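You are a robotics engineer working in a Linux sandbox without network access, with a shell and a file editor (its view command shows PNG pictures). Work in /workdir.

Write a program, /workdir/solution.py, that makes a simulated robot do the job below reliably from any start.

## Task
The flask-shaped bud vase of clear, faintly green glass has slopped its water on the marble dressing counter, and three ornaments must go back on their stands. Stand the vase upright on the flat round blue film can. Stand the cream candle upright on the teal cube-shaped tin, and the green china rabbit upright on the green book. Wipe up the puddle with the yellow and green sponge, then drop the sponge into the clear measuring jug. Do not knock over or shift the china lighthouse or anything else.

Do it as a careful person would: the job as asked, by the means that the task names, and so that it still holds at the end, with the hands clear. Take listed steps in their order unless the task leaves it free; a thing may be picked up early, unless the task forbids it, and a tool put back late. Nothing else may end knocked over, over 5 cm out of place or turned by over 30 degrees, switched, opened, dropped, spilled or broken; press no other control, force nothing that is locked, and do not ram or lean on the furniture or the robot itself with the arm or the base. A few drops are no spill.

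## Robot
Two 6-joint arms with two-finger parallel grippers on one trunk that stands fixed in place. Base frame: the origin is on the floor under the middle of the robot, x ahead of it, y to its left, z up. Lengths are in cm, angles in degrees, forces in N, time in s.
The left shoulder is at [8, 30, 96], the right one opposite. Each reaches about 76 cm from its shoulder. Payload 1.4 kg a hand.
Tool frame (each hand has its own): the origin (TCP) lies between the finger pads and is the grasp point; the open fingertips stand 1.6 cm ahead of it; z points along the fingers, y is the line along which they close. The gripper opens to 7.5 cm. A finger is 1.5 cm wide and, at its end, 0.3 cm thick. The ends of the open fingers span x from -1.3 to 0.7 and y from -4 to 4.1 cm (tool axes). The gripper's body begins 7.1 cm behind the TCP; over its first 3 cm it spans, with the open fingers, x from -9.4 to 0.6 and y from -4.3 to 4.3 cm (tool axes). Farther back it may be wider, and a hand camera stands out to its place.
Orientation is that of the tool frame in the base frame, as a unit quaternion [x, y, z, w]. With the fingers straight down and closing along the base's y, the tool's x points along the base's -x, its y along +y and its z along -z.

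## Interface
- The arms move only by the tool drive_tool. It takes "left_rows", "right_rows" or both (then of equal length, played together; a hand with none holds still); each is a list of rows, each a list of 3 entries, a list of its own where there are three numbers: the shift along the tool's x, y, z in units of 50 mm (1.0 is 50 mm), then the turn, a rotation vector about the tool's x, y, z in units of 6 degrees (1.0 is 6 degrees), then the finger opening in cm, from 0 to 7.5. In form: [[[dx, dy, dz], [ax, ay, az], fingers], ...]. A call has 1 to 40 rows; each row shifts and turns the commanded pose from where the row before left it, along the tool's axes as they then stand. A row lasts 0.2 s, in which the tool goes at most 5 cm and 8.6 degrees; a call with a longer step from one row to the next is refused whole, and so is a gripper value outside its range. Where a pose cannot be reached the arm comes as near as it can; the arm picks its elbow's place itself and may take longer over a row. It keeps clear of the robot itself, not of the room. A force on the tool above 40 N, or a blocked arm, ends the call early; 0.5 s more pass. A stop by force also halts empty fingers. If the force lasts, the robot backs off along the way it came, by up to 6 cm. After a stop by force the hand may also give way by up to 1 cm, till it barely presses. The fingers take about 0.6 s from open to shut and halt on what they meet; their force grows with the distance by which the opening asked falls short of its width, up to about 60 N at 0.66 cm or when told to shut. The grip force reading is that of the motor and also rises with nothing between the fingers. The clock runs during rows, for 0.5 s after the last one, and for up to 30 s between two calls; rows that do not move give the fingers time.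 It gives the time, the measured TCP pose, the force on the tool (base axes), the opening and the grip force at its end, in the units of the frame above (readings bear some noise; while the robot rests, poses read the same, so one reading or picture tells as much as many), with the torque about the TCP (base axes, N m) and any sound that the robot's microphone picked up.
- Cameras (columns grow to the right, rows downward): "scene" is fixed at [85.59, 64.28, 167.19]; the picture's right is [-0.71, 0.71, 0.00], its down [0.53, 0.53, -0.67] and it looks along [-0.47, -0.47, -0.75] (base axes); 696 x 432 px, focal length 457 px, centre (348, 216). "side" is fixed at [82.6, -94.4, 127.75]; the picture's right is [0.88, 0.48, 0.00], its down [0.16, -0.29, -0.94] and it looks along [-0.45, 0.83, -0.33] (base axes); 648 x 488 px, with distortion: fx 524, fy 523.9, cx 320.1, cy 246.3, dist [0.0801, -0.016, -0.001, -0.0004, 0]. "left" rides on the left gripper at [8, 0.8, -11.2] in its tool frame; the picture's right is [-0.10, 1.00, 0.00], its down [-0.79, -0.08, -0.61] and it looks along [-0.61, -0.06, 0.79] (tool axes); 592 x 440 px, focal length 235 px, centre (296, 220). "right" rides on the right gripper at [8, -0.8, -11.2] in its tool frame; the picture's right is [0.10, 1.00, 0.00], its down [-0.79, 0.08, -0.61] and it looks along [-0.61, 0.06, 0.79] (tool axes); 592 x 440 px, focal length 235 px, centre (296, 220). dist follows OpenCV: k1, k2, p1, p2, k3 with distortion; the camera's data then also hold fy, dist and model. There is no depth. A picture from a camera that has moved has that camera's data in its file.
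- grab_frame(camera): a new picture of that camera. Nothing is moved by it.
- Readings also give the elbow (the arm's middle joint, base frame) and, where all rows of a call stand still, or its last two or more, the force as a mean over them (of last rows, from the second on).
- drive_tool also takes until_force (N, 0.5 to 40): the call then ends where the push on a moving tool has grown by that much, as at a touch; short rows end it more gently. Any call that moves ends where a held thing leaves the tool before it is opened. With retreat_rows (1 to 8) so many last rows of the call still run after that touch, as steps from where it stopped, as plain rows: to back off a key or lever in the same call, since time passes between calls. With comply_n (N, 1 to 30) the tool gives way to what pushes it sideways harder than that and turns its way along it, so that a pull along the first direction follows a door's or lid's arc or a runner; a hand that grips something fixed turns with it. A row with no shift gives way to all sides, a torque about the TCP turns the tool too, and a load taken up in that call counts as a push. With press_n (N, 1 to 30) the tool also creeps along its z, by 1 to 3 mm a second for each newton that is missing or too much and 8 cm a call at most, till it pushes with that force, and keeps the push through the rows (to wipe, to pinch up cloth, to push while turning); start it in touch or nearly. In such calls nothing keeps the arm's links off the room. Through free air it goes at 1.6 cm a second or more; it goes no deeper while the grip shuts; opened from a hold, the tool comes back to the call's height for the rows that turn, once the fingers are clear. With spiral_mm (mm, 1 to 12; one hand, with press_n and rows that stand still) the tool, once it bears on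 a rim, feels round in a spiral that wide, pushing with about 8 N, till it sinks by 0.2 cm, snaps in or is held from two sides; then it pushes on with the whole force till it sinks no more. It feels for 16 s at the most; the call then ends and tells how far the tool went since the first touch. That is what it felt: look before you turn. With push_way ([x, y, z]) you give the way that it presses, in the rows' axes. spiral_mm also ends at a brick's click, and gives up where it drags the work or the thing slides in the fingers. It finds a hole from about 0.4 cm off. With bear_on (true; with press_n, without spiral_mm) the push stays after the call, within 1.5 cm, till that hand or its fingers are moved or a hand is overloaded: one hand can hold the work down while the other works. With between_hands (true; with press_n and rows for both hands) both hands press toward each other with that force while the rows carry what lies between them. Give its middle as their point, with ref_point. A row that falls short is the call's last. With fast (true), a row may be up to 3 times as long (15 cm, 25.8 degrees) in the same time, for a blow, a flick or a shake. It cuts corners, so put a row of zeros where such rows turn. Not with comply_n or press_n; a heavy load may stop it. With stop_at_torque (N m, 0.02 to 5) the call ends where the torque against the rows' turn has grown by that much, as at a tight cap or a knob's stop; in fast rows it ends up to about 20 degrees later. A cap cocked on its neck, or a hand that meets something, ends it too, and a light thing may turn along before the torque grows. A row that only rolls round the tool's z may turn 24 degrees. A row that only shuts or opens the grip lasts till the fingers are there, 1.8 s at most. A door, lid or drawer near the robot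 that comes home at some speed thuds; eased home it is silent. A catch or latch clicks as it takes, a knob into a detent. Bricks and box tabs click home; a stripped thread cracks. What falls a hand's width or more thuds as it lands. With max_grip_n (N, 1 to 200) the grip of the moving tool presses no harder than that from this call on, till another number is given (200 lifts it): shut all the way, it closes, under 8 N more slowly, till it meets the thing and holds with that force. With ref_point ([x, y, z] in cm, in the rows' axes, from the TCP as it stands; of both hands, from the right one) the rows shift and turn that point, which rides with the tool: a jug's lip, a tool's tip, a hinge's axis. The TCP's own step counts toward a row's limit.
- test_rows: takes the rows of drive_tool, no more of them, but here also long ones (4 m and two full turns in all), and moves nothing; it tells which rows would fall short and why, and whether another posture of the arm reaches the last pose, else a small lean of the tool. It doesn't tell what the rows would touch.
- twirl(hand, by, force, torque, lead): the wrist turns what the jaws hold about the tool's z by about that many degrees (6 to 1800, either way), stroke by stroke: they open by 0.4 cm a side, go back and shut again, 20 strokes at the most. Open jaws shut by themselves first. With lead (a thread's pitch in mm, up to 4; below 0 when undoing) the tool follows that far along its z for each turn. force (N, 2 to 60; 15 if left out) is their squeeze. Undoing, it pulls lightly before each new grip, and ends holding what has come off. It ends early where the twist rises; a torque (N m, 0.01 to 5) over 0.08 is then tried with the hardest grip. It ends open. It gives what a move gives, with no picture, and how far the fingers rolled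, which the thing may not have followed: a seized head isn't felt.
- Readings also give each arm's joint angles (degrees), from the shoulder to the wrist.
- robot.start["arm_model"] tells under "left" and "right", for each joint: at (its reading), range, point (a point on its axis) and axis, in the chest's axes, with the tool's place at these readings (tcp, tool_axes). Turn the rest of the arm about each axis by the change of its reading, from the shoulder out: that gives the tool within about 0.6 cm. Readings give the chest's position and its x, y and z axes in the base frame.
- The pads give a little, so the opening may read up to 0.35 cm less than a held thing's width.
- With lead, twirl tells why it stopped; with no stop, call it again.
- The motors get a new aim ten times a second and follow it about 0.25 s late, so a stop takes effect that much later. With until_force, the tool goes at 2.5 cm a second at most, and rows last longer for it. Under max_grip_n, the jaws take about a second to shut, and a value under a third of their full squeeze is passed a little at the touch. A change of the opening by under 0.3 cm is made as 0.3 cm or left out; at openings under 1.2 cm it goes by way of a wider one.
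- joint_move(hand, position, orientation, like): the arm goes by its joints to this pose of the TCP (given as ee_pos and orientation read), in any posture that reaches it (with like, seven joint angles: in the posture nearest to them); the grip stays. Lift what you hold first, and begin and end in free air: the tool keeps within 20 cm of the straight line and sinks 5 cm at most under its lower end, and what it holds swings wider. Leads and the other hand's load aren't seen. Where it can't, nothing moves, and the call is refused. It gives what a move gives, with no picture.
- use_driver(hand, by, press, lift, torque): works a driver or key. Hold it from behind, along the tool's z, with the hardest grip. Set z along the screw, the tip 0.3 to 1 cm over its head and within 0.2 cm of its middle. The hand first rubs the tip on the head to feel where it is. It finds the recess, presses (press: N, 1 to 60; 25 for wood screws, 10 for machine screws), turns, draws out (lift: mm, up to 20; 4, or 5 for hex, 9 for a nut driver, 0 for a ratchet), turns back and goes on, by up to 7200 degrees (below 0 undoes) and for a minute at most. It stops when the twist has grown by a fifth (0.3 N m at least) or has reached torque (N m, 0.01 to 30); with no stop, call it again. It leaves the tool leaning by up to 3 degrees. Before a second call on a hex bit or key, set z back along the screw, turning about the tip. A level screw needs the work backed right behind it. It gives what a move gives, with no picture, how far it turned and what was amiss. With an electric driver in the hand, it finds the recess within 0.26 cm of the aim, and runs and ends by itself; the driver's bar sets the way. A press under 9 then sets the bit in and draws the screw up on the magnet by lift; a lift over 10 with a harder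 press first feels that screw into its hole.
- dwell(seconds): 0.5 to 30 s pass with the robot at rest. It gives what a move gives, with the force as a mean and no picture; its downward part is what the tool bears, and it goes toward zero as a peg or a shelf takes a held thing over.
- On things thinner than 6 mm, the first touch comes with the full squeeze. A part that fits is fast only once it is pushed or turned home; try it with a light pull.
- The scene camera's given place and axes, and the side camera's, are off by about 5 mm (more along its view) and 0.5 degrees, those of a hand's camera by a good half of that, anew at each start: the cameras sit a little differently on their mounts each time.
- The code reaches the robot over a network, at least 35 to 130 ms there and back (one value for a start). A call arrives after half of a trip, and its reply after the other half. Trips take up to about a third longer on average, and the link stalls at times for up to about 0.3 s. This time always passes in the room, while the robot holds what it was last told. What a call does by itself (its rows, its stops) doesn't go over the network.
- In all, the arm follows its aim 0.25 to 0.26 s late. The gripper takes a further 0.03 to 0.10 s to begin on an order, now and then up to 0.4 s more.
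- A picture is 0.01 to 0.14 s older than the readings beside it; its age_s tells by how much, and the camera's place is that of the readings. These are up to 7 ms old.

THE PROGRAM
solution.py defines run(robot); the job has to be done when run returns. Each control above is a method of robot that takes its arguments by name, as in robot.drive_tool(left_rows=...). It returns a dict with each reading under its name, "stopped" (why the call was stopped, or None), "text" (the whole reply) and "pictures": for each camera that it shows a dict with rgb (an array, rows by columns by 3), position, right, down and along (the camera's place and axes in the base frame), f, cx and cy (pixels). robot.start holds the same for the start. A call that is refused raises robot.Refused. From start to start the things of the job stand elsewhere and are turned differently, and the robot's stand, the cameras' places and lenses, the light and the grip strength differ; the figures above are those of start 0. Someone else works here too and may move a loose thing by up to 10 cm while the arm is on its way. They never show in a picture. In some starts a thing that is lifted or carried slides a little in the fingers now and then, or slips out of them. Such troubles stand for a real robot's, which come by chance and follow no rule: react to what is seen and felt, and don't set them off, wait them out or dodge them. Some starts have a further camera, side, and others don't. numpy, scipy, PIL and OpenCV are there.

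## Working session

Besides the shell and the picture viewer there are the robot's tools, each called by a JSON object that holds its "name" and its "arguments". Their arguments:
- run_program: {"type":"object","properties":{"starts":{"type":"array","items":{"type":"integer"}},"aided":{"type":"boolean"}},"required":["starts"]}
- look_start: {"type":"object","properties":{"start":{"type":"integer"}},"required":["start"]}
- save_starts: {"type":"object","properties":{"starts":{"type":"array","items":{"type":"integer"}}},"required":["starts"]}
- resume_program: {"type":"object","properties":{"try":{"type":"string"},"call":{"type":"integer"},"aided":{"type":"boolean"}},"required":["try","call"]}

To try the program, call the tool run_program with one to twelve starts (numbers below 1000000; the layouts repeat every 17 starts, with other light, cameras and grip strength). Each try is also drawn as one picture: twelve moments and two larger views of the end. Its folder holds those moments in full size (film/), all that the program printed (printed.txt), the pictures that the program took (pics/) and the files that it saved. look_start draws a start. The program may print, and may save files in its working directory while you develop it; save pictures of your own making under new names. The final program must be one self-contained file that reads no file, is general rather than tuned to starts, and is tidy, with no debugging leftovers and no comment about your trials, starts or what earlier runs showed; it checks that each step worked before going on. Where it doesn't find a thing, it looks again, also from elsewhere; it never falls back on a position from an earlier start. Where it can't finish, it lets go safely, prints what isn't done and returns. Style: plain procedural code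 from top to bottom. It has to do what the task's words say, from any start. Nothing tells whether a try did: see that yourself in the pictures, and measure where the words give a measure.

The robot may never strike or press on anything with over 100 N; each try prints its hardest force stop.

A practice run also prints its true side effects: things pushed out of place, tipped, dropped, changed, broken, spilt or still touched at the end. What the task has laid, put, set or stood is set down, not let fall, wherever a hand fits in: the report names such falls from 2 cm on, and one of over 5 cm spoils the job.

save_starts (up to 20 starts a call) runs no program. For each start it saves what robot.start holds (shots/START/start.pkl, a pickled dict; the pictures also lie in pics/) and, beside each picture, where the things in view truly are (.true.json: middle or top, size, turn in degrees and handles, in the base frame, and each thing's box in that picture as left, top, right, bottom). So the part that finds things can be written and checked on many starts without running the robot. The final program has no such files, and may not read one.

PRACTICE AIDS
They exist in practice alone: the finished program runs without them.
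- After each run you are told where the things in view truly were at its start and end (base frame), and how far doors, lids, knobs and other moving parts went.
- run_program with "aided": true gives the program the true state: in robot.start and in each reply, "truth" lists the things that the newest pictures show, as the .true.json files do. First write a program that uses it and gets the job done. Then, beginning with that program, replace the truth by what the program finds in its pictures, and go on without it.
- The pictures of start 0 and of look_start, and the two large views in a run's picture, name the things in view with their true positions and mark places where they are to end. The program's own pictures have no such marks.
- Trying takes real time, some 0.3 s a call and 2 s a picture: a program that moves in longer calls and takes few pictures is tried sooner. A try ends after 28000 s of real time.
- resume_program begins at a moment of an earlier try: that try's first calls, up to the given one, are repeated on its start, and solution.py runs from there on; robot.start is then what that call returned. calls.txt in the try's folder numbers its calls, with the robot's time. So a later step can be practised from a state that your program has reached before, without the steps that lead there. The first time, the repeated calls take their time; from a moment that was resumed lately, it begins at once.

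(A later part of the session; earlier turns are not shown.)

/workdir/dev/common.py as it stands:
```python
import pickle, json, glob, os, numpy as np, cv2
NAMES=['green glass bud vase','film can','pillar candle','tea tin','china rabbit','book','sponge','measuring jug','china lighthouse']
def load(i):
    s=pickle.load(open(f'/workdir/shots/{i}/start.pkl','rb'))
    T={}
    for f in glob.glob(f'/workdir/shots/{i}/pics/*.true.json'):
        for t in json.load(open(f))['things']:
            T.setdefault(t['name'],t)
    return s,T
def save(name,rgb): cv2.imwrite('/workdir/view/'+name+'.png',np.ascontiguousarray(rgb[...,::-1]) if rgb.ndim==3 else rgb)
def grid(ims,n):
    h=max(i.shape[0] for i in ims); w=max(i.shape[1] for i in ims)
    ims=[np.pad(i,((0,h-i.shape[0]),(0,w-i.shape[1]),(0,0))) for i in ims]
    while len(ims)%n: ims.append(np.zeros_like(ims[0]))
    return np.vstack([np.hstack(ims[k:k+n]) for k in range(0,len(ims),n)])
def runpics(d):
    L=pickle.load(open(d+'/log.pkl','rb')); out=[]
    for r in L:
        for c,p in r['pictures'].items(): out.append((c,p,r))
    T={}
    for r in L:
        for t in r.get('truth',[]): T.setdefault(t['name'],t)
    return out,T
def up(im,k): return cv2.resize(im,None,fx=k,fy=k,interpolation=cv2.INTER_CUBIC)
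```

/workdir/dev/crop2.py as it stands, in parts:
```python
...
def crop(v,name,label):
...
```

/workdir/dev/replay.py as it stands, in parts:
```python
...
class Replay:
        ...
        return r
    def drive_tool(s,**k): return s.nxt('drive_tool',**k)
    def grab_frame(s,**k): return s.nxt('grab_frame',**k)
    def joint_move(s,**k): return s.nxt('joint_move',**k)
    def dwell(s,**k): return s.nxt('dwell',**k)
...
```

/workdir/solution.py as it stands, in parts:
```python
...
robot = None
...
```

View /workdir/runs/021_start611207/film.png

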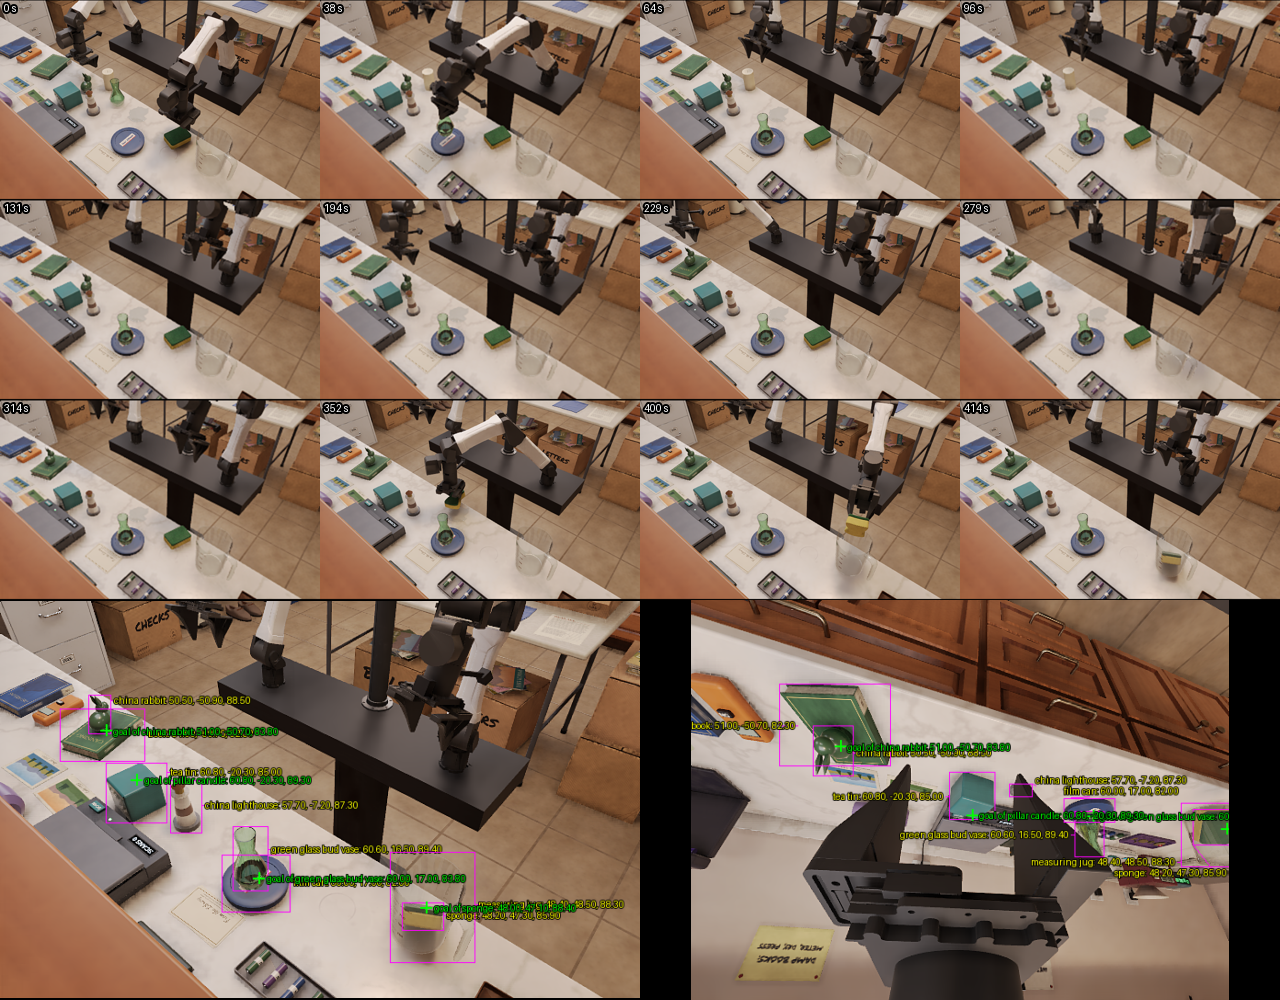

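View /workdir/runs/021_start155642/film.png

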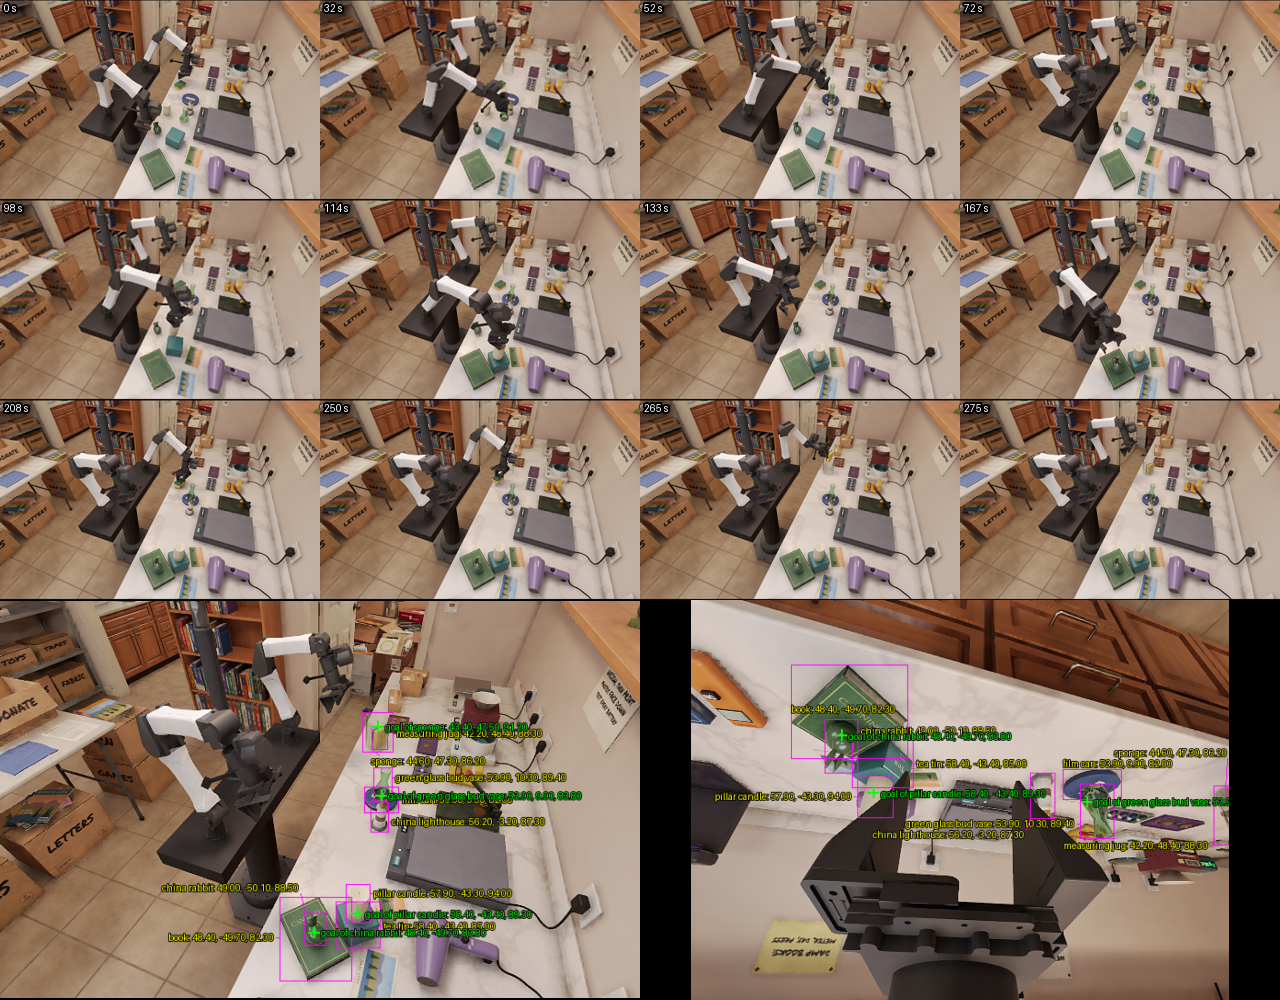

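```bash
cd /workdir && awk '$2>60 && $2<100' runs/021_start611207/calls.txt | cut -c1-110 | tr '\n' ';' | sed 's/grab_frame/g/g; s/drive_tool/D/g'; echo; echo; awk '$2>72 && $2<125' runs/021_start155642/calls.txt | cut -c1-110 | tr '\n' ';' | sed 's/grab_frame/g/g; s/drive_tool/D/g'; echo; ls runs/021_start611207/pics/*.png | sed 's/.*\///; s/.png//' | sed -n 55,110p | tr '\n' ' '; echo; cat runs/021_start611207/pics/070_*.json; cat dev/replay.py; cat dev/tail.py
```

```text
49 64.0 s D;50 64.1 s g;51 64.3 s g;52 64.4 s g;53 67.0 s D;54 67.1 s g;55 69.0 s D;56 69.1 s g;57 70.7 s D;58 71.5 s D;59 71.6 s g;60 73.4 s D;61 73.5 s g;62 76.3 s D;63 77.7 s D;64 77.8 s g;65 78.0 s g;66 78.2 s g;67 80.2 s D;68 81.0 s D;69 82.4 s D;70 84.0 s D;71 84.1 s g;72 84.2 s g;73 84.4 s g;74 89.8 s D;75 90.0 s g;76 90.1 s g;77 90.3 s g;78 96.2 s D;79 97.0 s D;80 97.1 s g;81 97.2 s g;82 97.4 s g;83 99.9 s D;84 99.9 s g;

58 72.1 s g;59 77.1 s D;60 77.2 s g;61 77.3 s g;62 77.5 s g;63 79.9 s D;64 81.3 s D;65 81.4 s g;66 82.1 s g;67 83.8 s D;68 83.9 s g;69 85.7 s D;70 85.8 s g;71 88.6 s D;72 90.0 s D;73 91.2 s D;74 91.3 s g;75 91.4 s g;76 91.6 s g;77 98.1 s D;78 98.9 s D;79 99.0 s g;80 99.1 s g;81 99.3 s g;82 105.1 s D;83 105.2 s g;84 105.4 s g;85 105.5 s g;86 111.1 s D;87 111.9 s D;88 112.0 s g;89 112.2 s g;90 112.3 s g;91 113.5 s g;92 113.7 s g;93 113.9 s g;94 116.1 s D;95 116.9 s D;96 117.7 s D;97 120.0 s D;98 121.4 s D;99 121.5 s g;100 121.6 s g;101 121.8 s g;
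107_right 108_scene 109_side 115_right 116_scene 117_side 119_right 120_scene 121_side 125_left 126_right 127_scene 128_side 134_left 135_right 136_scene 137_side 143_left 144_right 145_scene 146_side 152_left 153_right 154_scene 155_side 160_right 161_scene 162_side 164_right 165_right 167_right 169_right 175_right 176_scene 177_side 180_right 181_scene 182_side 185_right 186_scene 187_side 194_right 195_scene 196_side 198_right 199_scene 200_side 203_left 204_right 205_scene 206_side 212_left 213_right 214_scene 215_side 221_left 
"""replay.py RUN CALL [CALL..]: replays a run with its own solution.py, draws looks that end at these calls."""
import sys, pickle, importlib.util, numpy as np, cv2
sys.path.insert(0,'/workdir/dev')
import common as C
class Stop(BaseException): pass
class Replay:
    class Refused(Exception): pass
    def __init__(s,log,last=1e9): s.log=log; s.k=0; s.start=log[0][2]; s.last=last
    def nxt(s,name,**k):
        s.k+=1
        if s.k>=len(s.log) or s.k>s.last: raise Stop()
        n,a,r=s.log[s.k]
        if n!=name or a.get('camera')!=k.get('camera'): print('DIVERGED at',s.k); raise Stop()
        if isinstance(r,str): raise s.Refused(r)
        return r
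    def drive_tool(s,**k): return s.nxt('drive_tool',**k)
    def grab_frame(s,**k): return s.nxt('grab_frame',**k)
    def joint_move(s,**k): return s.nxt('joint_move',**k)
    def dwell(s,**k): return s.nxt('dwell',**k)
def module(path):
    sp=importlib.util.spec_from_file_location('m',path); m=importlib.util.module_from_spec(sp); sp.loader.exec_module(m); return m
def overlay(m,view,k=1):
    im=cv2.resize(view['rgb'],None,fx=k,fy=k,interpolation=cv2.INTER_CUBIC)
    for n in ['counter']+m.known_things():
        pts,nr=m.edge_of(view,n,m.belief[n],60*k) if n=='counter' else m.outline(view,[m.apply(m.belief[n],p) for p in m.SHAPES[n]],70*k)
        for u in m.project(view,pts)*k:
            if 0<=u[0]<im.shape[1] and 0<=u[1]<im.shape[0]: im[int(u[1]),int(u[0])]=(255,0,0)
    return im
def play(run,last,hook,path=None):
    m=module(path or f'/workdir/runs/{run}/solution.py'); log=pickle.load(open(f'/workdir/runs/{run}/log.pkl','rb'))
    m._HOOK.append(lambda views: hook(m,len(m._LOG)-1,views))
    out=sys.stdout
    try: m.run(Replay(log,last))
    except Stop: pass
    sys.stdout=out
    return m
if __name__=='__main__':
    want={}
    for a in sys.argv[2:]:
        k,_,c=a.partition(':'); want[int(k)]=c
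    ims=[]
    def hook(m,k,views):
        if k in want: ims.extend(overlay(m,v)[:440,:640] for v in views if not want[k] or v['camera'][:2] in want[k])
    play(sys.argv[1],max(want),hook)
    C.save('a',C.grid(ims,2))


# ================================================================ dev wrapper
import pickle, traceback, time as _time
_KEY = dict(zip(['vase','can','candle','tin','rabbit','book','sponge','jug','lighthouse'],['green glass bud vase','film can','pillar candle','tea tin','china rabbit','book','sponge','measuring jug','china lighthouse']))
NO_SIDE = False
_LOG = []; _TRUE = {}; _HOOK = []
def note(*a): print('[%d]' % (len(_LOG) - 1), *a)
def _truth():
    out = {}
    for k, n in _KEY.items():
        if n in _TRUE:
            t = _TRUE[n]; c = np.array(t['centre'], float)
            if k == 'jug' and 'yaw' in t: c[:2] -= 1.5 * np.array([np.cos(np.radians(t['yaw'])), np.sin(np.radians(t['yaw']))])
            if k == 'rabbit' and 'yaw' in t: c[:2] -= .35 * np.array([np.cos(np.radians(t['yaw'] - 60)), np.sin(np.radians(t['yaw'] - 60))])
            out[k] = c
    return out
def tell(what, hand):
    s = ''
    if hand in holding and _KEY[holding[hand][0]] in _TRUE:
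        t = _TRUE[_KEY[holding[hand][0]]]; s = 'true %s tilt %s foot %s' % (t['centre'], t.get('tilt'), t.get('foot_top_z', t.get('top_z')))
    note('  ', what, true_pose(hand)[:3, 3].round(2), 'w', reading[hand + '_width'], 'g', reading[hand + '_grasp_force'], 'F', reading[hand + '_contact_force'], s)
def tell_plan(name, hand, cost, grasp, spot):
    pose = belief[name] @ grasp
    note('PLAN', name, hand, 'cost %.1f' % cost, 'heading %.0f tilt %.0f' % (np.degrees(np.arctan2(-pose[0, 1], pose[1, 1])), np.degrees(np.arccos(-pose[2, 2]))), '' if spot is None else spot)
def report(views):
    T = _truth(); s = ''
    for n in known_things():
        sc, sh = evidence(views, n)
        if sh > .3:
            s += ' %s:%.1f' % (n[:4], sc)
            if n in T:
                e = middle_of(n) - T[n]
                if np.linalg.norm(e) > .9 or carried(n): s += str(e.round(1)).replace(' ', ',').replace(',,', ',')
    for n in SHAPES:
        if n not in belief or n in memory['lost']: s += ' NO-' + n
    h = views[0]['camera']
    if h in SIDE: s += ' | %s %s' % (belief[h][:3, 3].round(1), np.degrees(Rotation.from_matrix(belief[h][:3, :3]).as_rotvec()).round(1))
    if h in holding: s += ' lean %.0f' % np.degrees(np.arccos(belief[holding[h][0]][2, 2]))
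    note('  look', ''.join(v['camera'][:2] for v in views), s)
    for f in _HOOK: f(views)
class _Rec:
    def __init__(self, r):
        self.r = r; self.start = r.start; self.Refused = r.Refused; self.keep(('start', {}, r.start))
        if NO_SIDE: self.start = dict(r.start, pictures={k: v for k, v in r.start['pictures'].items() if k != 'side'})
    def keep(self, item):
        _LOG.append(item)
        if isinstance(item[2], dict):
            for t in item[2].get('truth') or []: _TRUE[t['name']] = t
    def __getattr__(self, name):
        def call(**k):
            try: out = getattr(self.r, name)(**k)
            except self.Refused as e:
                self.keep((name, k, str(e))); raise
            self.keep((name, k, out)); return out
        return call
_run = run
def run(r):
    np.set_printoptions(suppress=True, linewidth=200)
    _LOG.clear(); _TRUE.clear(); t = _time.process_time()
    import sys, io
    real, sys.stdout = sys.stdout, io.StringIO()
    try: _run(_Rec(r))
    except Exception: print(traceback.format_exc())
    text, sys.stdout = sys.stdout.getvalue(), real
    if type(r).__name__ == 'Replay': print(text); return
    open('notes.txt', 'w').write(text)
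    pickle.dump(_LOG, open('log.pkl', 'wb'))
    print('\n'.join(l for l in text.split('\n') if l and (l[0] != '[' or any(w in l for w in ('DROPPED', 'FAIL')))))
    print('calls', len(_LOG), 'cpu %.0f' % (_time.process_time() - t), 'sim', reading.get('time'))cat: 'runs/021_start611207/pics/070_*.json': No such file or directory
```

```bash
cd /workdir && cat > dev/strip.py <<'E'
"""strip.py OUT RUN COLS item..  item = picnumber[:x0,y0,x1,y1]; raw pictures of a run"""
import sys,glob
from PIL import Image, ImageDraw
out,run,cols=sys.argv[1],sys.argv[2],int(sys.argv[3]); ims=[]
for a in sys.argv[4:]:
    k,_,box=a.partition(':'); f=glob.glob(f'/workdir/runs/{run}/pics/{int(k):03d}_*.png')[0]
    im=Image.open(f).convert('RGB')
    if box: im=im.crop(tuple(map(int,box.split(','))))
    im=im.resize((400,300),Image.LANCZOS); ImageDraw.Draw(im).text((3,3),f.split('/')[-1][:-4],fill=(255,255,0)); ims.append(im)
W=Image.new('RGB',(400*cols,300*(-(-len(ims)//cols))))
for i,im in enumerate(ims): W.paste(im,(i%cols*400,i//cols*300))
W.save(f'/workdir/view/{out}.png')
E
ls runs/021_start611207/pics/*.png | sed 's/.*\///; s/.png//' | sed -n 28,56p | tr '\n' ' '; echo;  ls runs/021_start155642/pics/*.png | sed 's/.*\///; s/.png//' | sed -n 36,66p | tr '\n' ' '; echo; cat runs/021_start611207/pics/107_right.json; head -5 runs/021_start611207/calls.txt
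```

```text
048_side 052_left 053_scene 054_side 057_right 058_scene 059_side 061_right 063_right 067_right 069_right 073_right 074_scene 075_side 081_right 082_scene 083_side 086_right 087_scene 088_side 092_right 093_scene 094_side 096_right 097_right 101_right 103_right 107_right 108_scene 
065_scene 066_side 069_right 070_scene 071_side 074_right 075_right 078_right 080_right 085_right 086_scene 087_side 091_right 092_scene 093_side 096_right 097_scene 098_side 102_right 103_scene 104_side 105_right 106_scene 107_side 114_right 115_scene 116_side 118_right 119_scene 120_side 122_right 
{"position": [27.26, -17.81, 93.23], "right": [-0.2213, 0.9746, -0.0336], "down": [0.2326, 0.0862, 0.9688], "along": [0.9471, 0.2065, -0.2458], "f": 235.2, "cx": 296.0, "cy": 220.0, "age_s": 0.041}1 2.5 s drive_tool
2 2.6 s grab_frame
3 4.2 s drive_tool
4 4.3 s grab_frame
5 4.6 s grab_frame
```

```bash
cd /workdir && python3 dev/strip.py a 021_start611207 4 57 63 69 73 58:180,70,420,250 74:180,70,420,250 82:180,70,420,250 87:180,70,420,250 59:150,130,450,355 75:150,130,450,355 83:150,130,450,355 81 && python3 dev/strip.py b 021_start155642 4 85 91 96 102 86:240,150,500,345 92:240,150,500,345 97:240,150,500,345 103:240,190,500,385 87:130,130,470,385 93:130,130,470,385 98:130,130,470,385 104:130,130,470,385
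```

```text
(no output)
```

View /workdir/view/a.png

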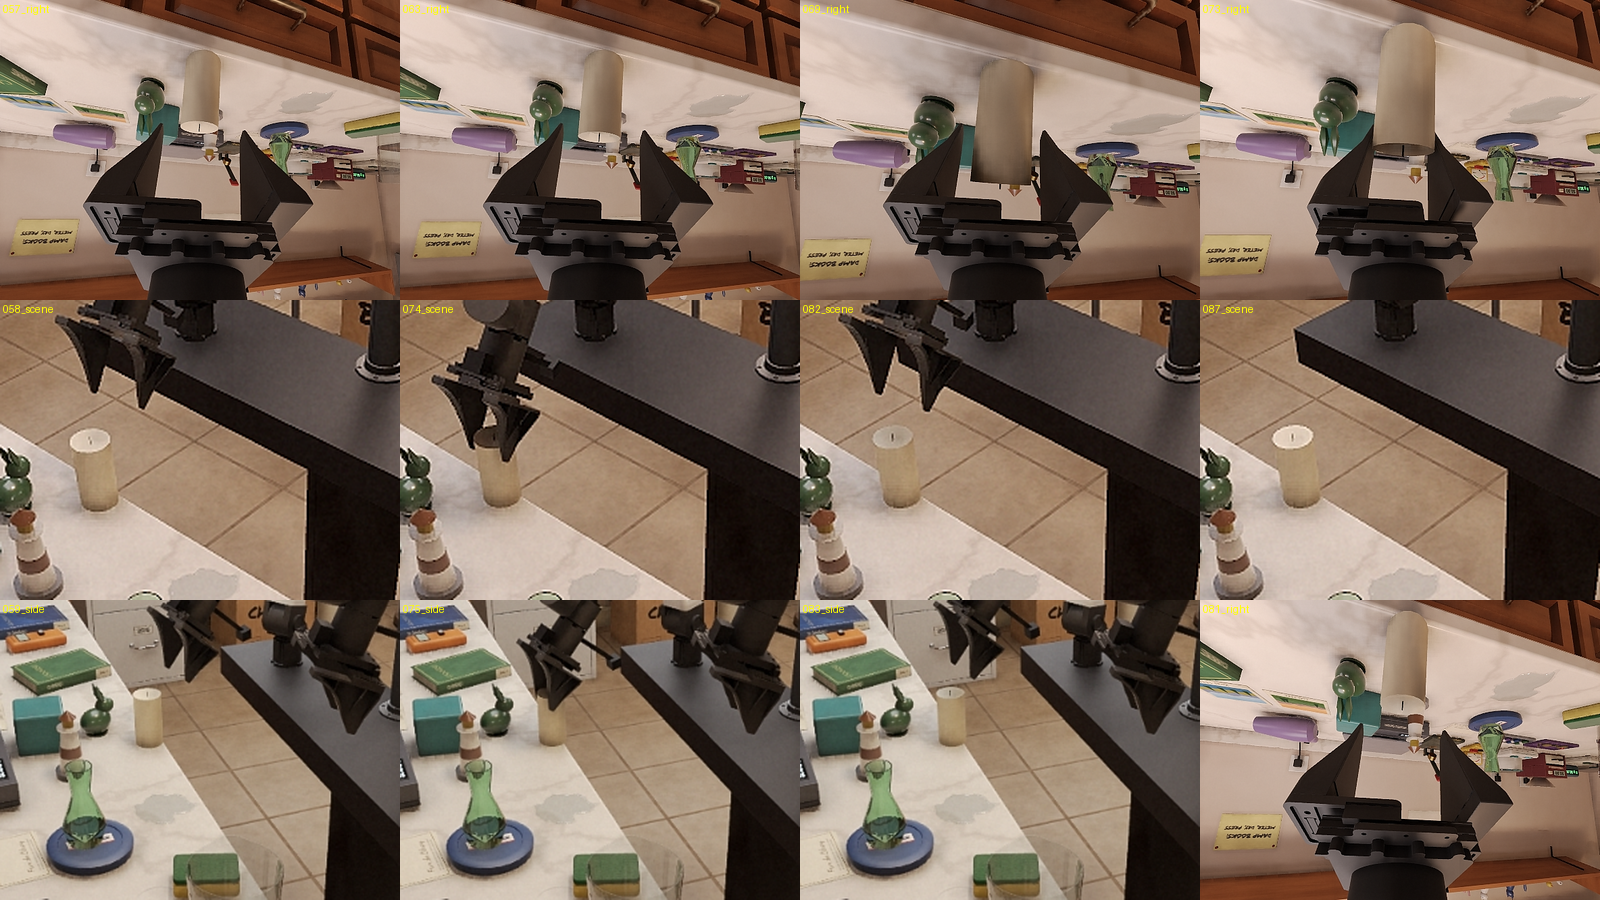

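View /workdir/view/b.png

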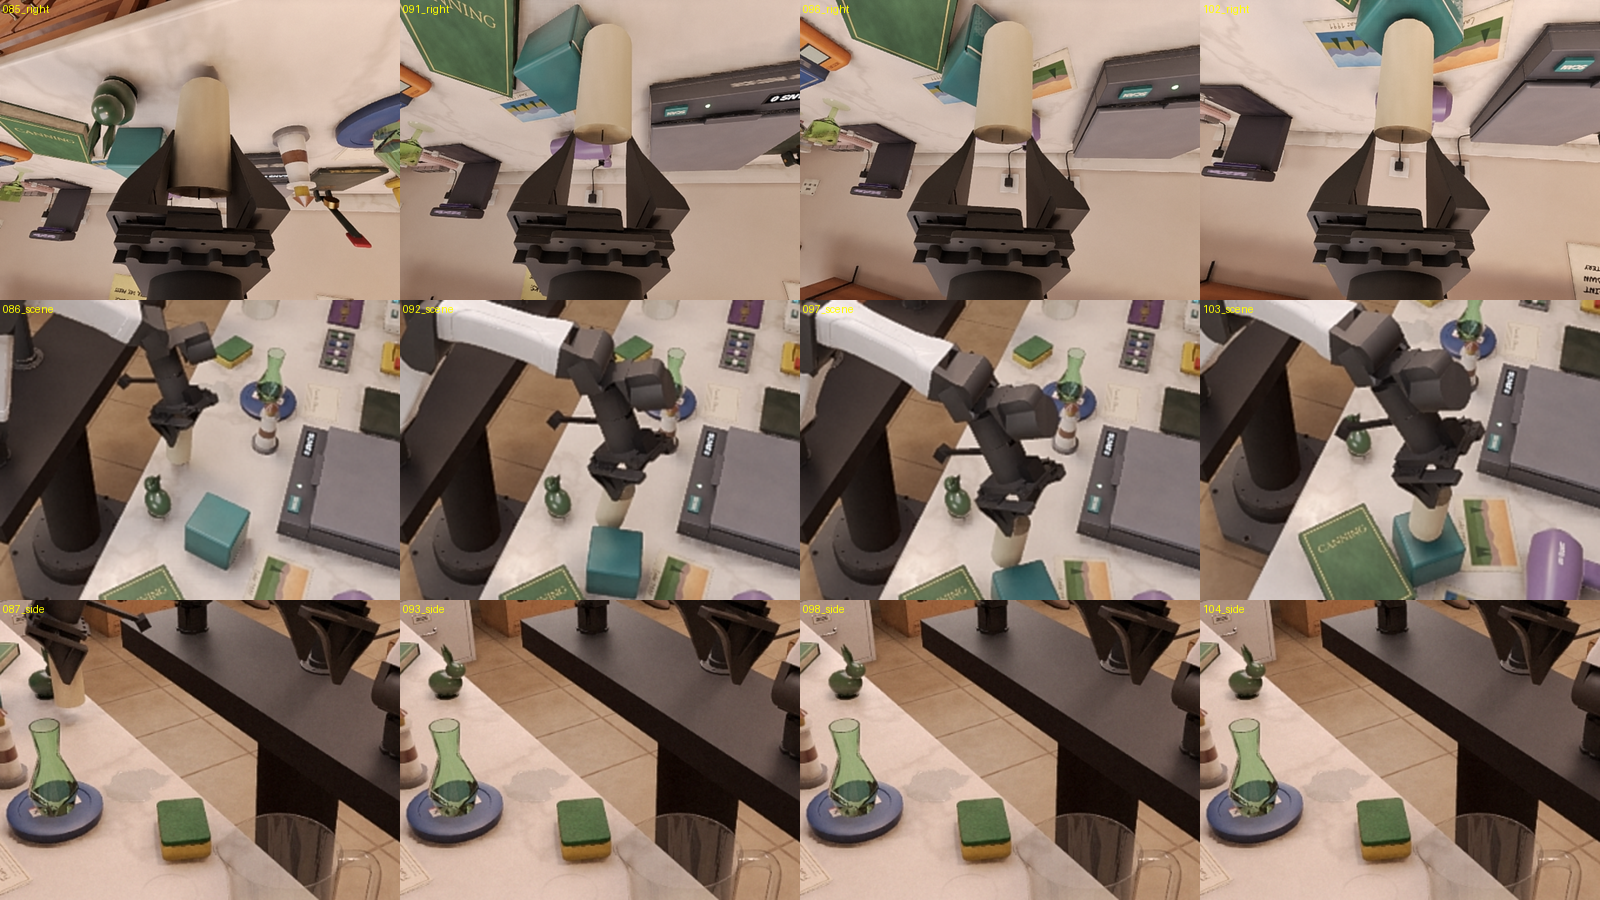

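```bash
cd /workdir && python3 dev/strip.py a 021_start611207 4 74:200,130,300,205 82:200,130,300,205 87:200,130,300,205 93:200,130,300,205 75:220,180,320,255 83:220,180,320,255 88:220,180,320,255 92; for k in 069 073 081; do cat runs/021_start611207/pics/${k}_right.json; echo; done; cat dev/slides.py; cd dev; timeout 500 python3 slides.py 2>&1 | tail -70
```

```text
{"position": [28.29, -17.18, 90.54], "right": [-0.2222, 0.9747, -0.0243], "down": [0.1982, 0.0695, 0.9776], "along": [0.9547, 0.2125, -0.2086], "f": 235.2, "cx": 296.0, "cy": 220.0, "age_s": 0.031}
{"position": [28.39, -17.18, 93.61], "right": [-0.2221, 0.9745, -0.0309], "down": [0.216, 0.0801, 0.9731], "along": [0.9507, 0.2095, -0.2284], "f": 235.2, "cx": 296.0, "cy": 220.0, "age_s": 0.027}
{"position": [24.31, -17.99, 99.02], "right": [-0.2254, 0.974, -0.0243], "down": [0.1882, 0.0681, 0.9798], "along": [0.9559, 0.2163, -0.1987], "f": 235.2, "cx": 296.0, "cy": 220.0, "age_s": 0.047}
"""slides.py: true change of each held thing's seat in the hand, per hold"""
import glob,pickle,numpy as np
from scipy.spatial.transform import Rotation as R
from multiprocessing import Pool
np.set_printoptions(suppress=True,precision=1,linewidth=200)
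KEY={'green glass bud vase':'vase','pillar candle':'candle','china rabbit':'rabbit','sponge':'sponge'}
def one(d):
    log=pickle.load(open(d,'rb')); rd={}; T={}; hold=None; out=[]
    for k,(n,a,r) in enumerate(log):
        if not isinstance(r,dict): continue
        rd.update(r); fresh={t['name']:t for t in r.get('truth') or []}; T.update(fresh)
        if n=='drive_tool' and 'max_grip_n' in a:
            h='left' if 'left_rows' in a else 'right'
            name=min((x for x in T if x in KEY),key=lambda x:np.linalg.norm(np.array(T[x]['centre'])-rd[h+'_ee_pos']))
            hold=dict(run=d.split('/')[-2],h=h,name=name,seq=[]); out.append(hold); fresh[name]=T[name]
        if hold:
            h=hold['h']; w=rd[h+'_width']
            if w>6.8 or 'left the tool' in (r.get('stopped') or '') or w<1.5:
                hold['end']='open' if w>6.8 else 'LEFT'; hold=None; continue
            if hold['name'] in fresh:
                t=fresh[hold['name']]; Q=R.from_quat(rd[h+'_orientation'])
                hold['seq'].append((k,Q.inv().apply(np.array(t['centre'])-rd[h+'_ee_pos']),t.get('tilt',0),w,rd[h+'_grasp_force'],np.array(t['centre'])-rd[h+'_ee_pos']))
    return out
if __name__=='__main__':
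    with Pool(2) as p: H=sum(p.map(one,[d for d in sorted(glob.glob('/workdir/runs/*/log.pkl')) if int(d.split('/')[-2][:3])>=9],1),[])
    pickle.dump(H,open('holds.pkl','wb'))
    for nm in ('vase','candle','rabbit'):
        S=[h for h in H if KEY[h['name']]==nm]; print(nm,len(S))
        for h in S:
            s=h['seq']; 
            if not s: continue
            z=[x[5][2]-s[0][5][2] for x in s]; tl=[x[2] or 0 for x in s]
            if min(z)<-.8 or max(tl)>6 or h.get('end')=='LEFT':
                keep=[0]+[i for i in range(1,len(s)) if abs(z[i]-z[i-1])>.25 or abs(tl[i]-tl[i-1])>2]
                print('  ',h['run'],h.get('end'),' '.join('%d:dz%.1f/t%d/w%.1f'%(s[i][0],z[i],tl[i],s[i][3]) for i in keep))
vase 84
   009_start10 open 22:dz0.0/t0/w3.7 23:dz-0.3/t1/w3.6 28:dz-5.1/t8/w3.6 51:dz-5.0/t10/w3.6
   009_start10 open 82:dz0.0/t3/w3.2 87:dz-0.0/t5/w3.2
   010_start37 open 21:dz0.0/t0/w3.4 22:dz-0.1/t3/w3.4 27:dz0.2/t8/w3.3 32:dz0.1/t4/w3.3
   010_start40 open 18:dz0.0/t0/w3.5 19:dz-0.6/t2/w3.6 20:dz-1.3/t3/w3.5
   010_start49 open 23:dz0.0/t1/w3.5 29:dz-3.7/t7/w3.6
   011_start61 open 18:dz0.0/t0/w3.5 19:dz-0.3/t4/w3.5 20:dz-3.1/t1/w3.6
   012_start67 open 20:dz0.0/t0/w3.5 26:dz0.2/t4/w3.4 32:dz0.2/t5/w3.3
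   012_start70 open 29:dz0.0/t0/w3.5 30:dz-0.1/t3/w3.5 31:dz-2.5/t2/w3.5 35:dz-2.0/t4/w3.5
   016_start100005 LEFT 19:dz0.0/t0/w3.6 20:dz-0.2/t3/w3.6 21:dz-0.3/t0/w3.6
   016_start100005 open 150:dz0.0/t0/w3.3 151:dz-0.0/t4/w3.3
   016_start100005 LEFT 186:dz0.0/t0/w4.4
   016_start270016 open 31:dz0.0/t0/w3.3 32:dz-0.3/t2/w3.3 36:dz-2.0/t3/w3.5 40:dz-2.0/t6/w3.5
   016_start350023 open 19:dz0.0/t0/w3.6 20:dz-0.6/t1/w3.4 24:dz-0.8/t5/w3.4
   017_start270016 open 37:dz0.0/t1/w3.3
candle 74
   011_start51 open 57:dz0.0/t0/w5.2 58:dz-0.0/t3/w5.2 62:dz-0.1/t5/w5.2
   011_start58 open 53:dz0.0/t0/w5.1 54:dz-0.1/t3/w5.1 58:dz0.2/t4/w5.1
   012_start67 LEFT 63:dz0.0/t0/w5.0 64:dz-0.0/t3/w5.0
   016_start260015 LEFT 64:dz0.0/t0/w5.2 65:dz-0.1/t3/w5.2
rabbit 79
   009_start0 LEFT 113:dz0.0/t0/w4.8
   010_start37 LEFT 105:dz0.0/t0/w4.8
   010_start48 LEFT 101:dz0.0/t0/w4.8
   011_start50 open 93:dz0.0/t0/w4.9 98:dz0.5/t6/w4.9
   011_start59 open 88:dz0.0/t1/w4.8 92:dz0.7/t8/w4.8 117:dz0.9/t10/w4.8
   011_start61 LEFT 126:dz0.0/t0/w4.8
   012_start69 open 103:dz0.0/t0/w4.8 108:dz-0.1/t5/w4.8 113:dz-0.0/t8/w4.8
   013_start800009 LEFT 89:dz0.0/t0/w4.9
   016_start320020 LEFT 97:dz0.0/t0/w4.9
   016_start350023 LEFT 128:dz0.0/t0/w4.8 129:dz-0.2/t3/w4.8
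```

View /workdir/view/a.png

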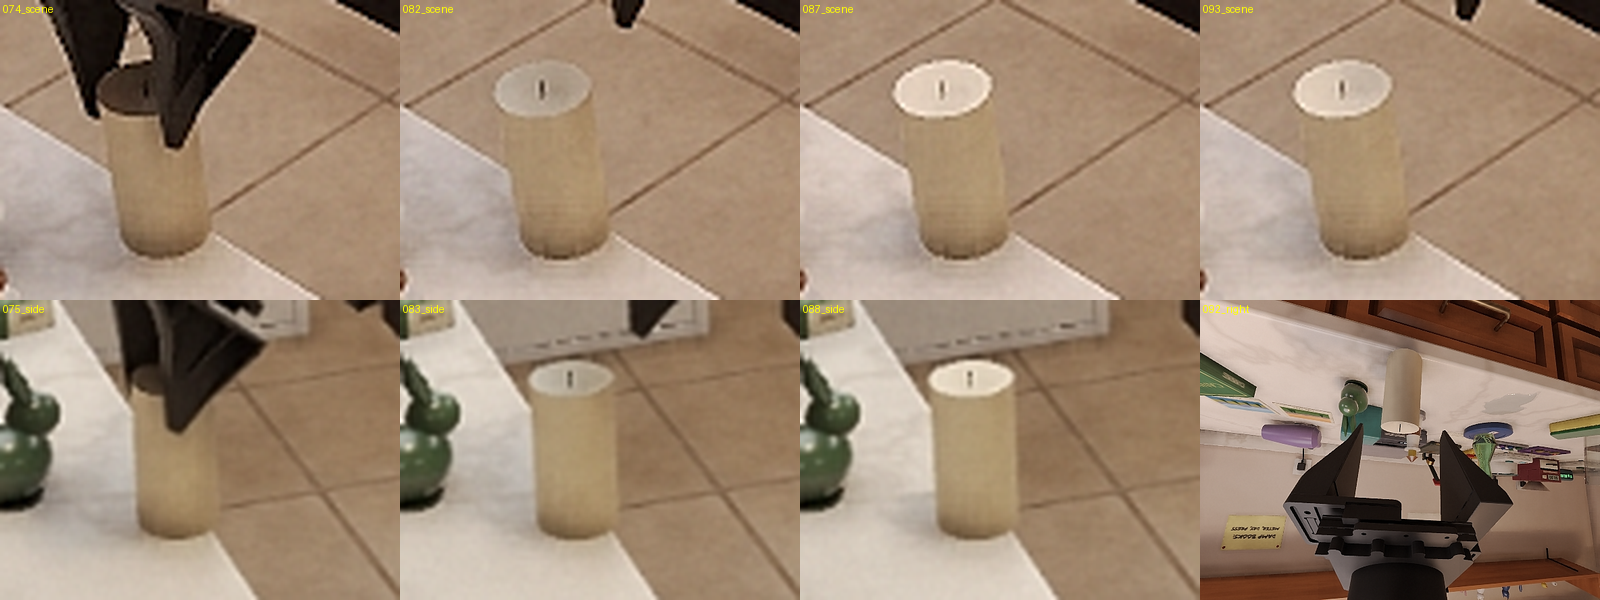

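```bash
cd /workdir && python3 dev/strip.py a 021_start611207 4 103 107 115 119 108:180,90,340,210 116:180,90,340,210 120:180,90,340,210 109:200,150,360,270;  awk '$2>97 && $2<128' runs/021_start611207/calls.txt | cut -c1-110 | tr '\n' ';' | sed 's/grab_frame/g/g; s/drive_tool/D/g'; echo; for k in 103 107 115 119; do cat runs/021_start611207/pics/${k}_right.json | cut -c1-40; echo; done
```

```text
80 97.1 s g;81 97.2 s g;82 97.4 s g;83 99.9 s D;84 99.9 s g;85 100.7 s g;86 102.3 s D;87 103.1 s D;88 103.2 s g;89 105.0 s D;90 105.0 s g;91 108.0 s D;92 109.5 s D;93 109.6 s g;94 109.7 s g;95 109.9 s g;96 112.0 s D;97 112.8 s D;98 114.3 s D;99 116.1 s D;100 116.2 s g;101 116.3 s g;102 116.5 s g;103 121.6 s D;104 121.7 s g;105 121.9 s g;106 122.0 s g;107 127.0 s D;
{"position": [27.49, -17.63, 90.29], "ri

{"position": [27.26, -17.81, 93.23], "ri

{"position": [22.76, -18.71, 99.24], "ri

{"position": [14.33, -34.51, 113.24], "r
```

View /workdir/view/a.png

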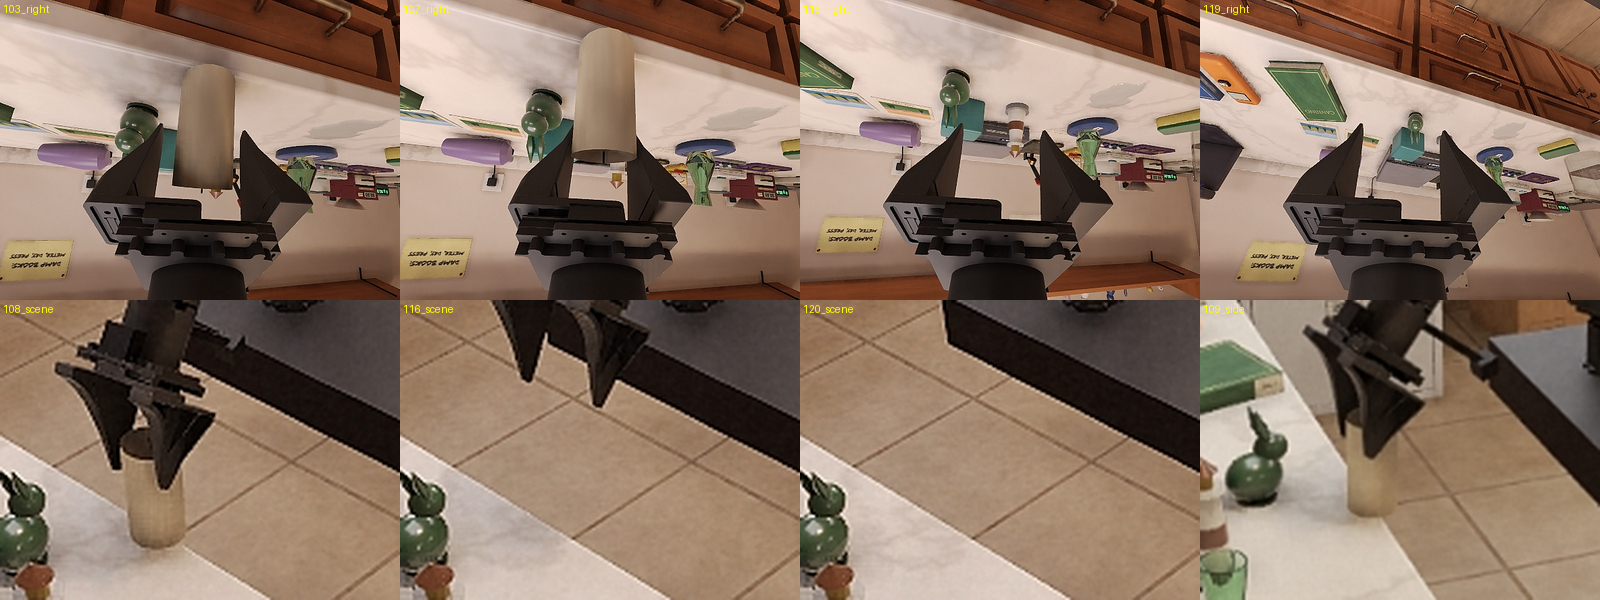

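```bash
cd /workdir && cat > dev/probe.py <<'E'
def run(robot):
    s = robot.start
    print({k: s[k] for k in ('time', 'right_ee_pos', 'right_orientation', 'right_width', 'right_grasp_force') if k in s})
    for _ in range(2):
        r = robot.grab_frame(camera='scene')
        print([t for t in r['truth'] if 'candle' in t['name']])
        r = robot.dwell(seconds=1)
        print({k: r[k] for k in ('time', 'right_ee_pos', 'right_width', 'right_grasp_force') if k in r})
E
cp dev/probe.py solution.py
```

```text
(no output)
```

{"name": "resume_program", "arguments": {"try": "021_start611207", "call": 97, "aided": true}}

```text
start 611207: the program ran to its end; ended at 116 s after 4 calls; force stops 0; side effects: candle is still touched; sponge was laid on the spill, not wiped over it; picture: runs/022_start611207/film.png
truly, at the start (base frame, cm): green glass bud vase middle [46.8, -3.2, 87.5], turned 150.0 degrees; film can middle [60.0, 17.0, 82.0], turned 0.0 degrees; pillar candle middle [41.6, -14.2, 86.0], turned 8.0 degrees; tea tin middle [60.8, -20.3, 85.0], turned 82.0 degrees; china rabbit middle [49.9, -21.6, 86.0], turned -101.0 degrees; book middle [51.0, -50.7, 82.3], turned -73.0 degrees; sponge middle [46.2, 31.1, 82.7]; measuring jug middle [48.4, 48.5, 88.3], turned 75.0 degrees; china lighthouse middle [57.7, -7.2, 87.3], turned -90.0 degrees; photo scanner scan key middle [70.0, -21.0, 86.4], slid to -0.0 (shut 0.0, open 0.4); mounted photo middle [70.5, -36.0, 81.1], turned -93.0 degrees; penlight battery middle [72.0, 29.8, 82.1], turned 0.0 degrees; penlight battery middle [72.0, 33.8, 82.1], turned 0.0 degrees; battery tray middle [72.0, 36.0, 81.6], turned -90.0 degrees; penlight battery middle [72.0, 37.8, 82.1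], turned 0.0 degrees; penlight battery middle [72.0, 41.8, 82.1], turned 0.0 degrees
truly, at the end (base frame, cm): green glass bud vase middle [60.6, 16.5, 89.4], turned 151.0 degrees; film can middle [60.0, 17.0, 82.0], turned 0.0 degrees; pillar candle middle [39.3, -15.3, 86.2], turned 13.0 degrees; tea tin middle [60.8, -20.3, 85.0], turned 82.0 degrees; china rabbit middle [49.9, -21.6, 86.0], turned -101.0 degrees; book middle [51.0, -50.7, 82.3], turned -73.0 degrees; sponge middle [46.2, 31.1, 82.7]; measuring jug middle [48.4, 48.5, 88.3], turned 75.0 degrees; china lighthouse middle [57.7, -7.2, 87.3], turned -90.0 degrees; photo scanner scan key middle [70.0, -21.0, 86.4], slid to -0.0 (shut 0.0, open 0.4); keepsakes top drawer middle [59.8, -2.5, 66.6], slid to 0.0 (shut 0.0, open 36.0); mounted photo middle [70.5, -36.0, 81.1], turned -93.0 degrees; certificate card middle [71.0, 15.0, 81.2], turned -86.0 degrees; certificate card middle [71.0, 15.0, 81.1], turned -90.0 degrees; photo scanner middle [85.0, -12.0, 83.5], turned -90.0 degrees
truly, parts that move: photo scanner scan key slides from 0 (shut) to 4 (open) mm: -0 at the start, -0 to -0 on the way, -0 at the end; keepsakes top drawer slides from 0 (shut) to 360 (open) mm: 0 at the start, 0 to 0 on the way, 0 at the end; photo scanner lid turns from 0 (shut) to 100 (open) degrees: -0 at the start, -0 to -0 on the way, -0 at the end
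{'time': 112.8, 'right_ee_pos': [40.17, -15.09, 89.43], 'right_orientation': [-0.064, 0.943, 0.036, 0.325], 'right_width': 5.04, 'right_grasp_force': 22.3}
[{'name': 'pillar candle', 'centre': [39.3, -15.3, 86.2], 'size': [5.2, 5.2, 10.0], 'yaw': 13.0, 'tilt': 3, 'foot_top_z': [81.0, 91.3]}]
{'time': 114.5, 'right_ee_pos': [40.16, -15.08, 89.42], 'right_width': 5.04, 'right_grasp_force': 22.7}
[{'name': 'pillar candle', 'centre': [39.3, -15.3, 86.2], 'size': [5.2, 5.2, 10.0], 'yaw': 13.0, 'tilt': 3, 'foot_top_z': [81.0, 91.3]}]
{'time': 116.3, 'right_ee_pos': [40.16, -15.08, 89.43], 'right_width': 5.04, 'right_grasp_force': 22.7}
```

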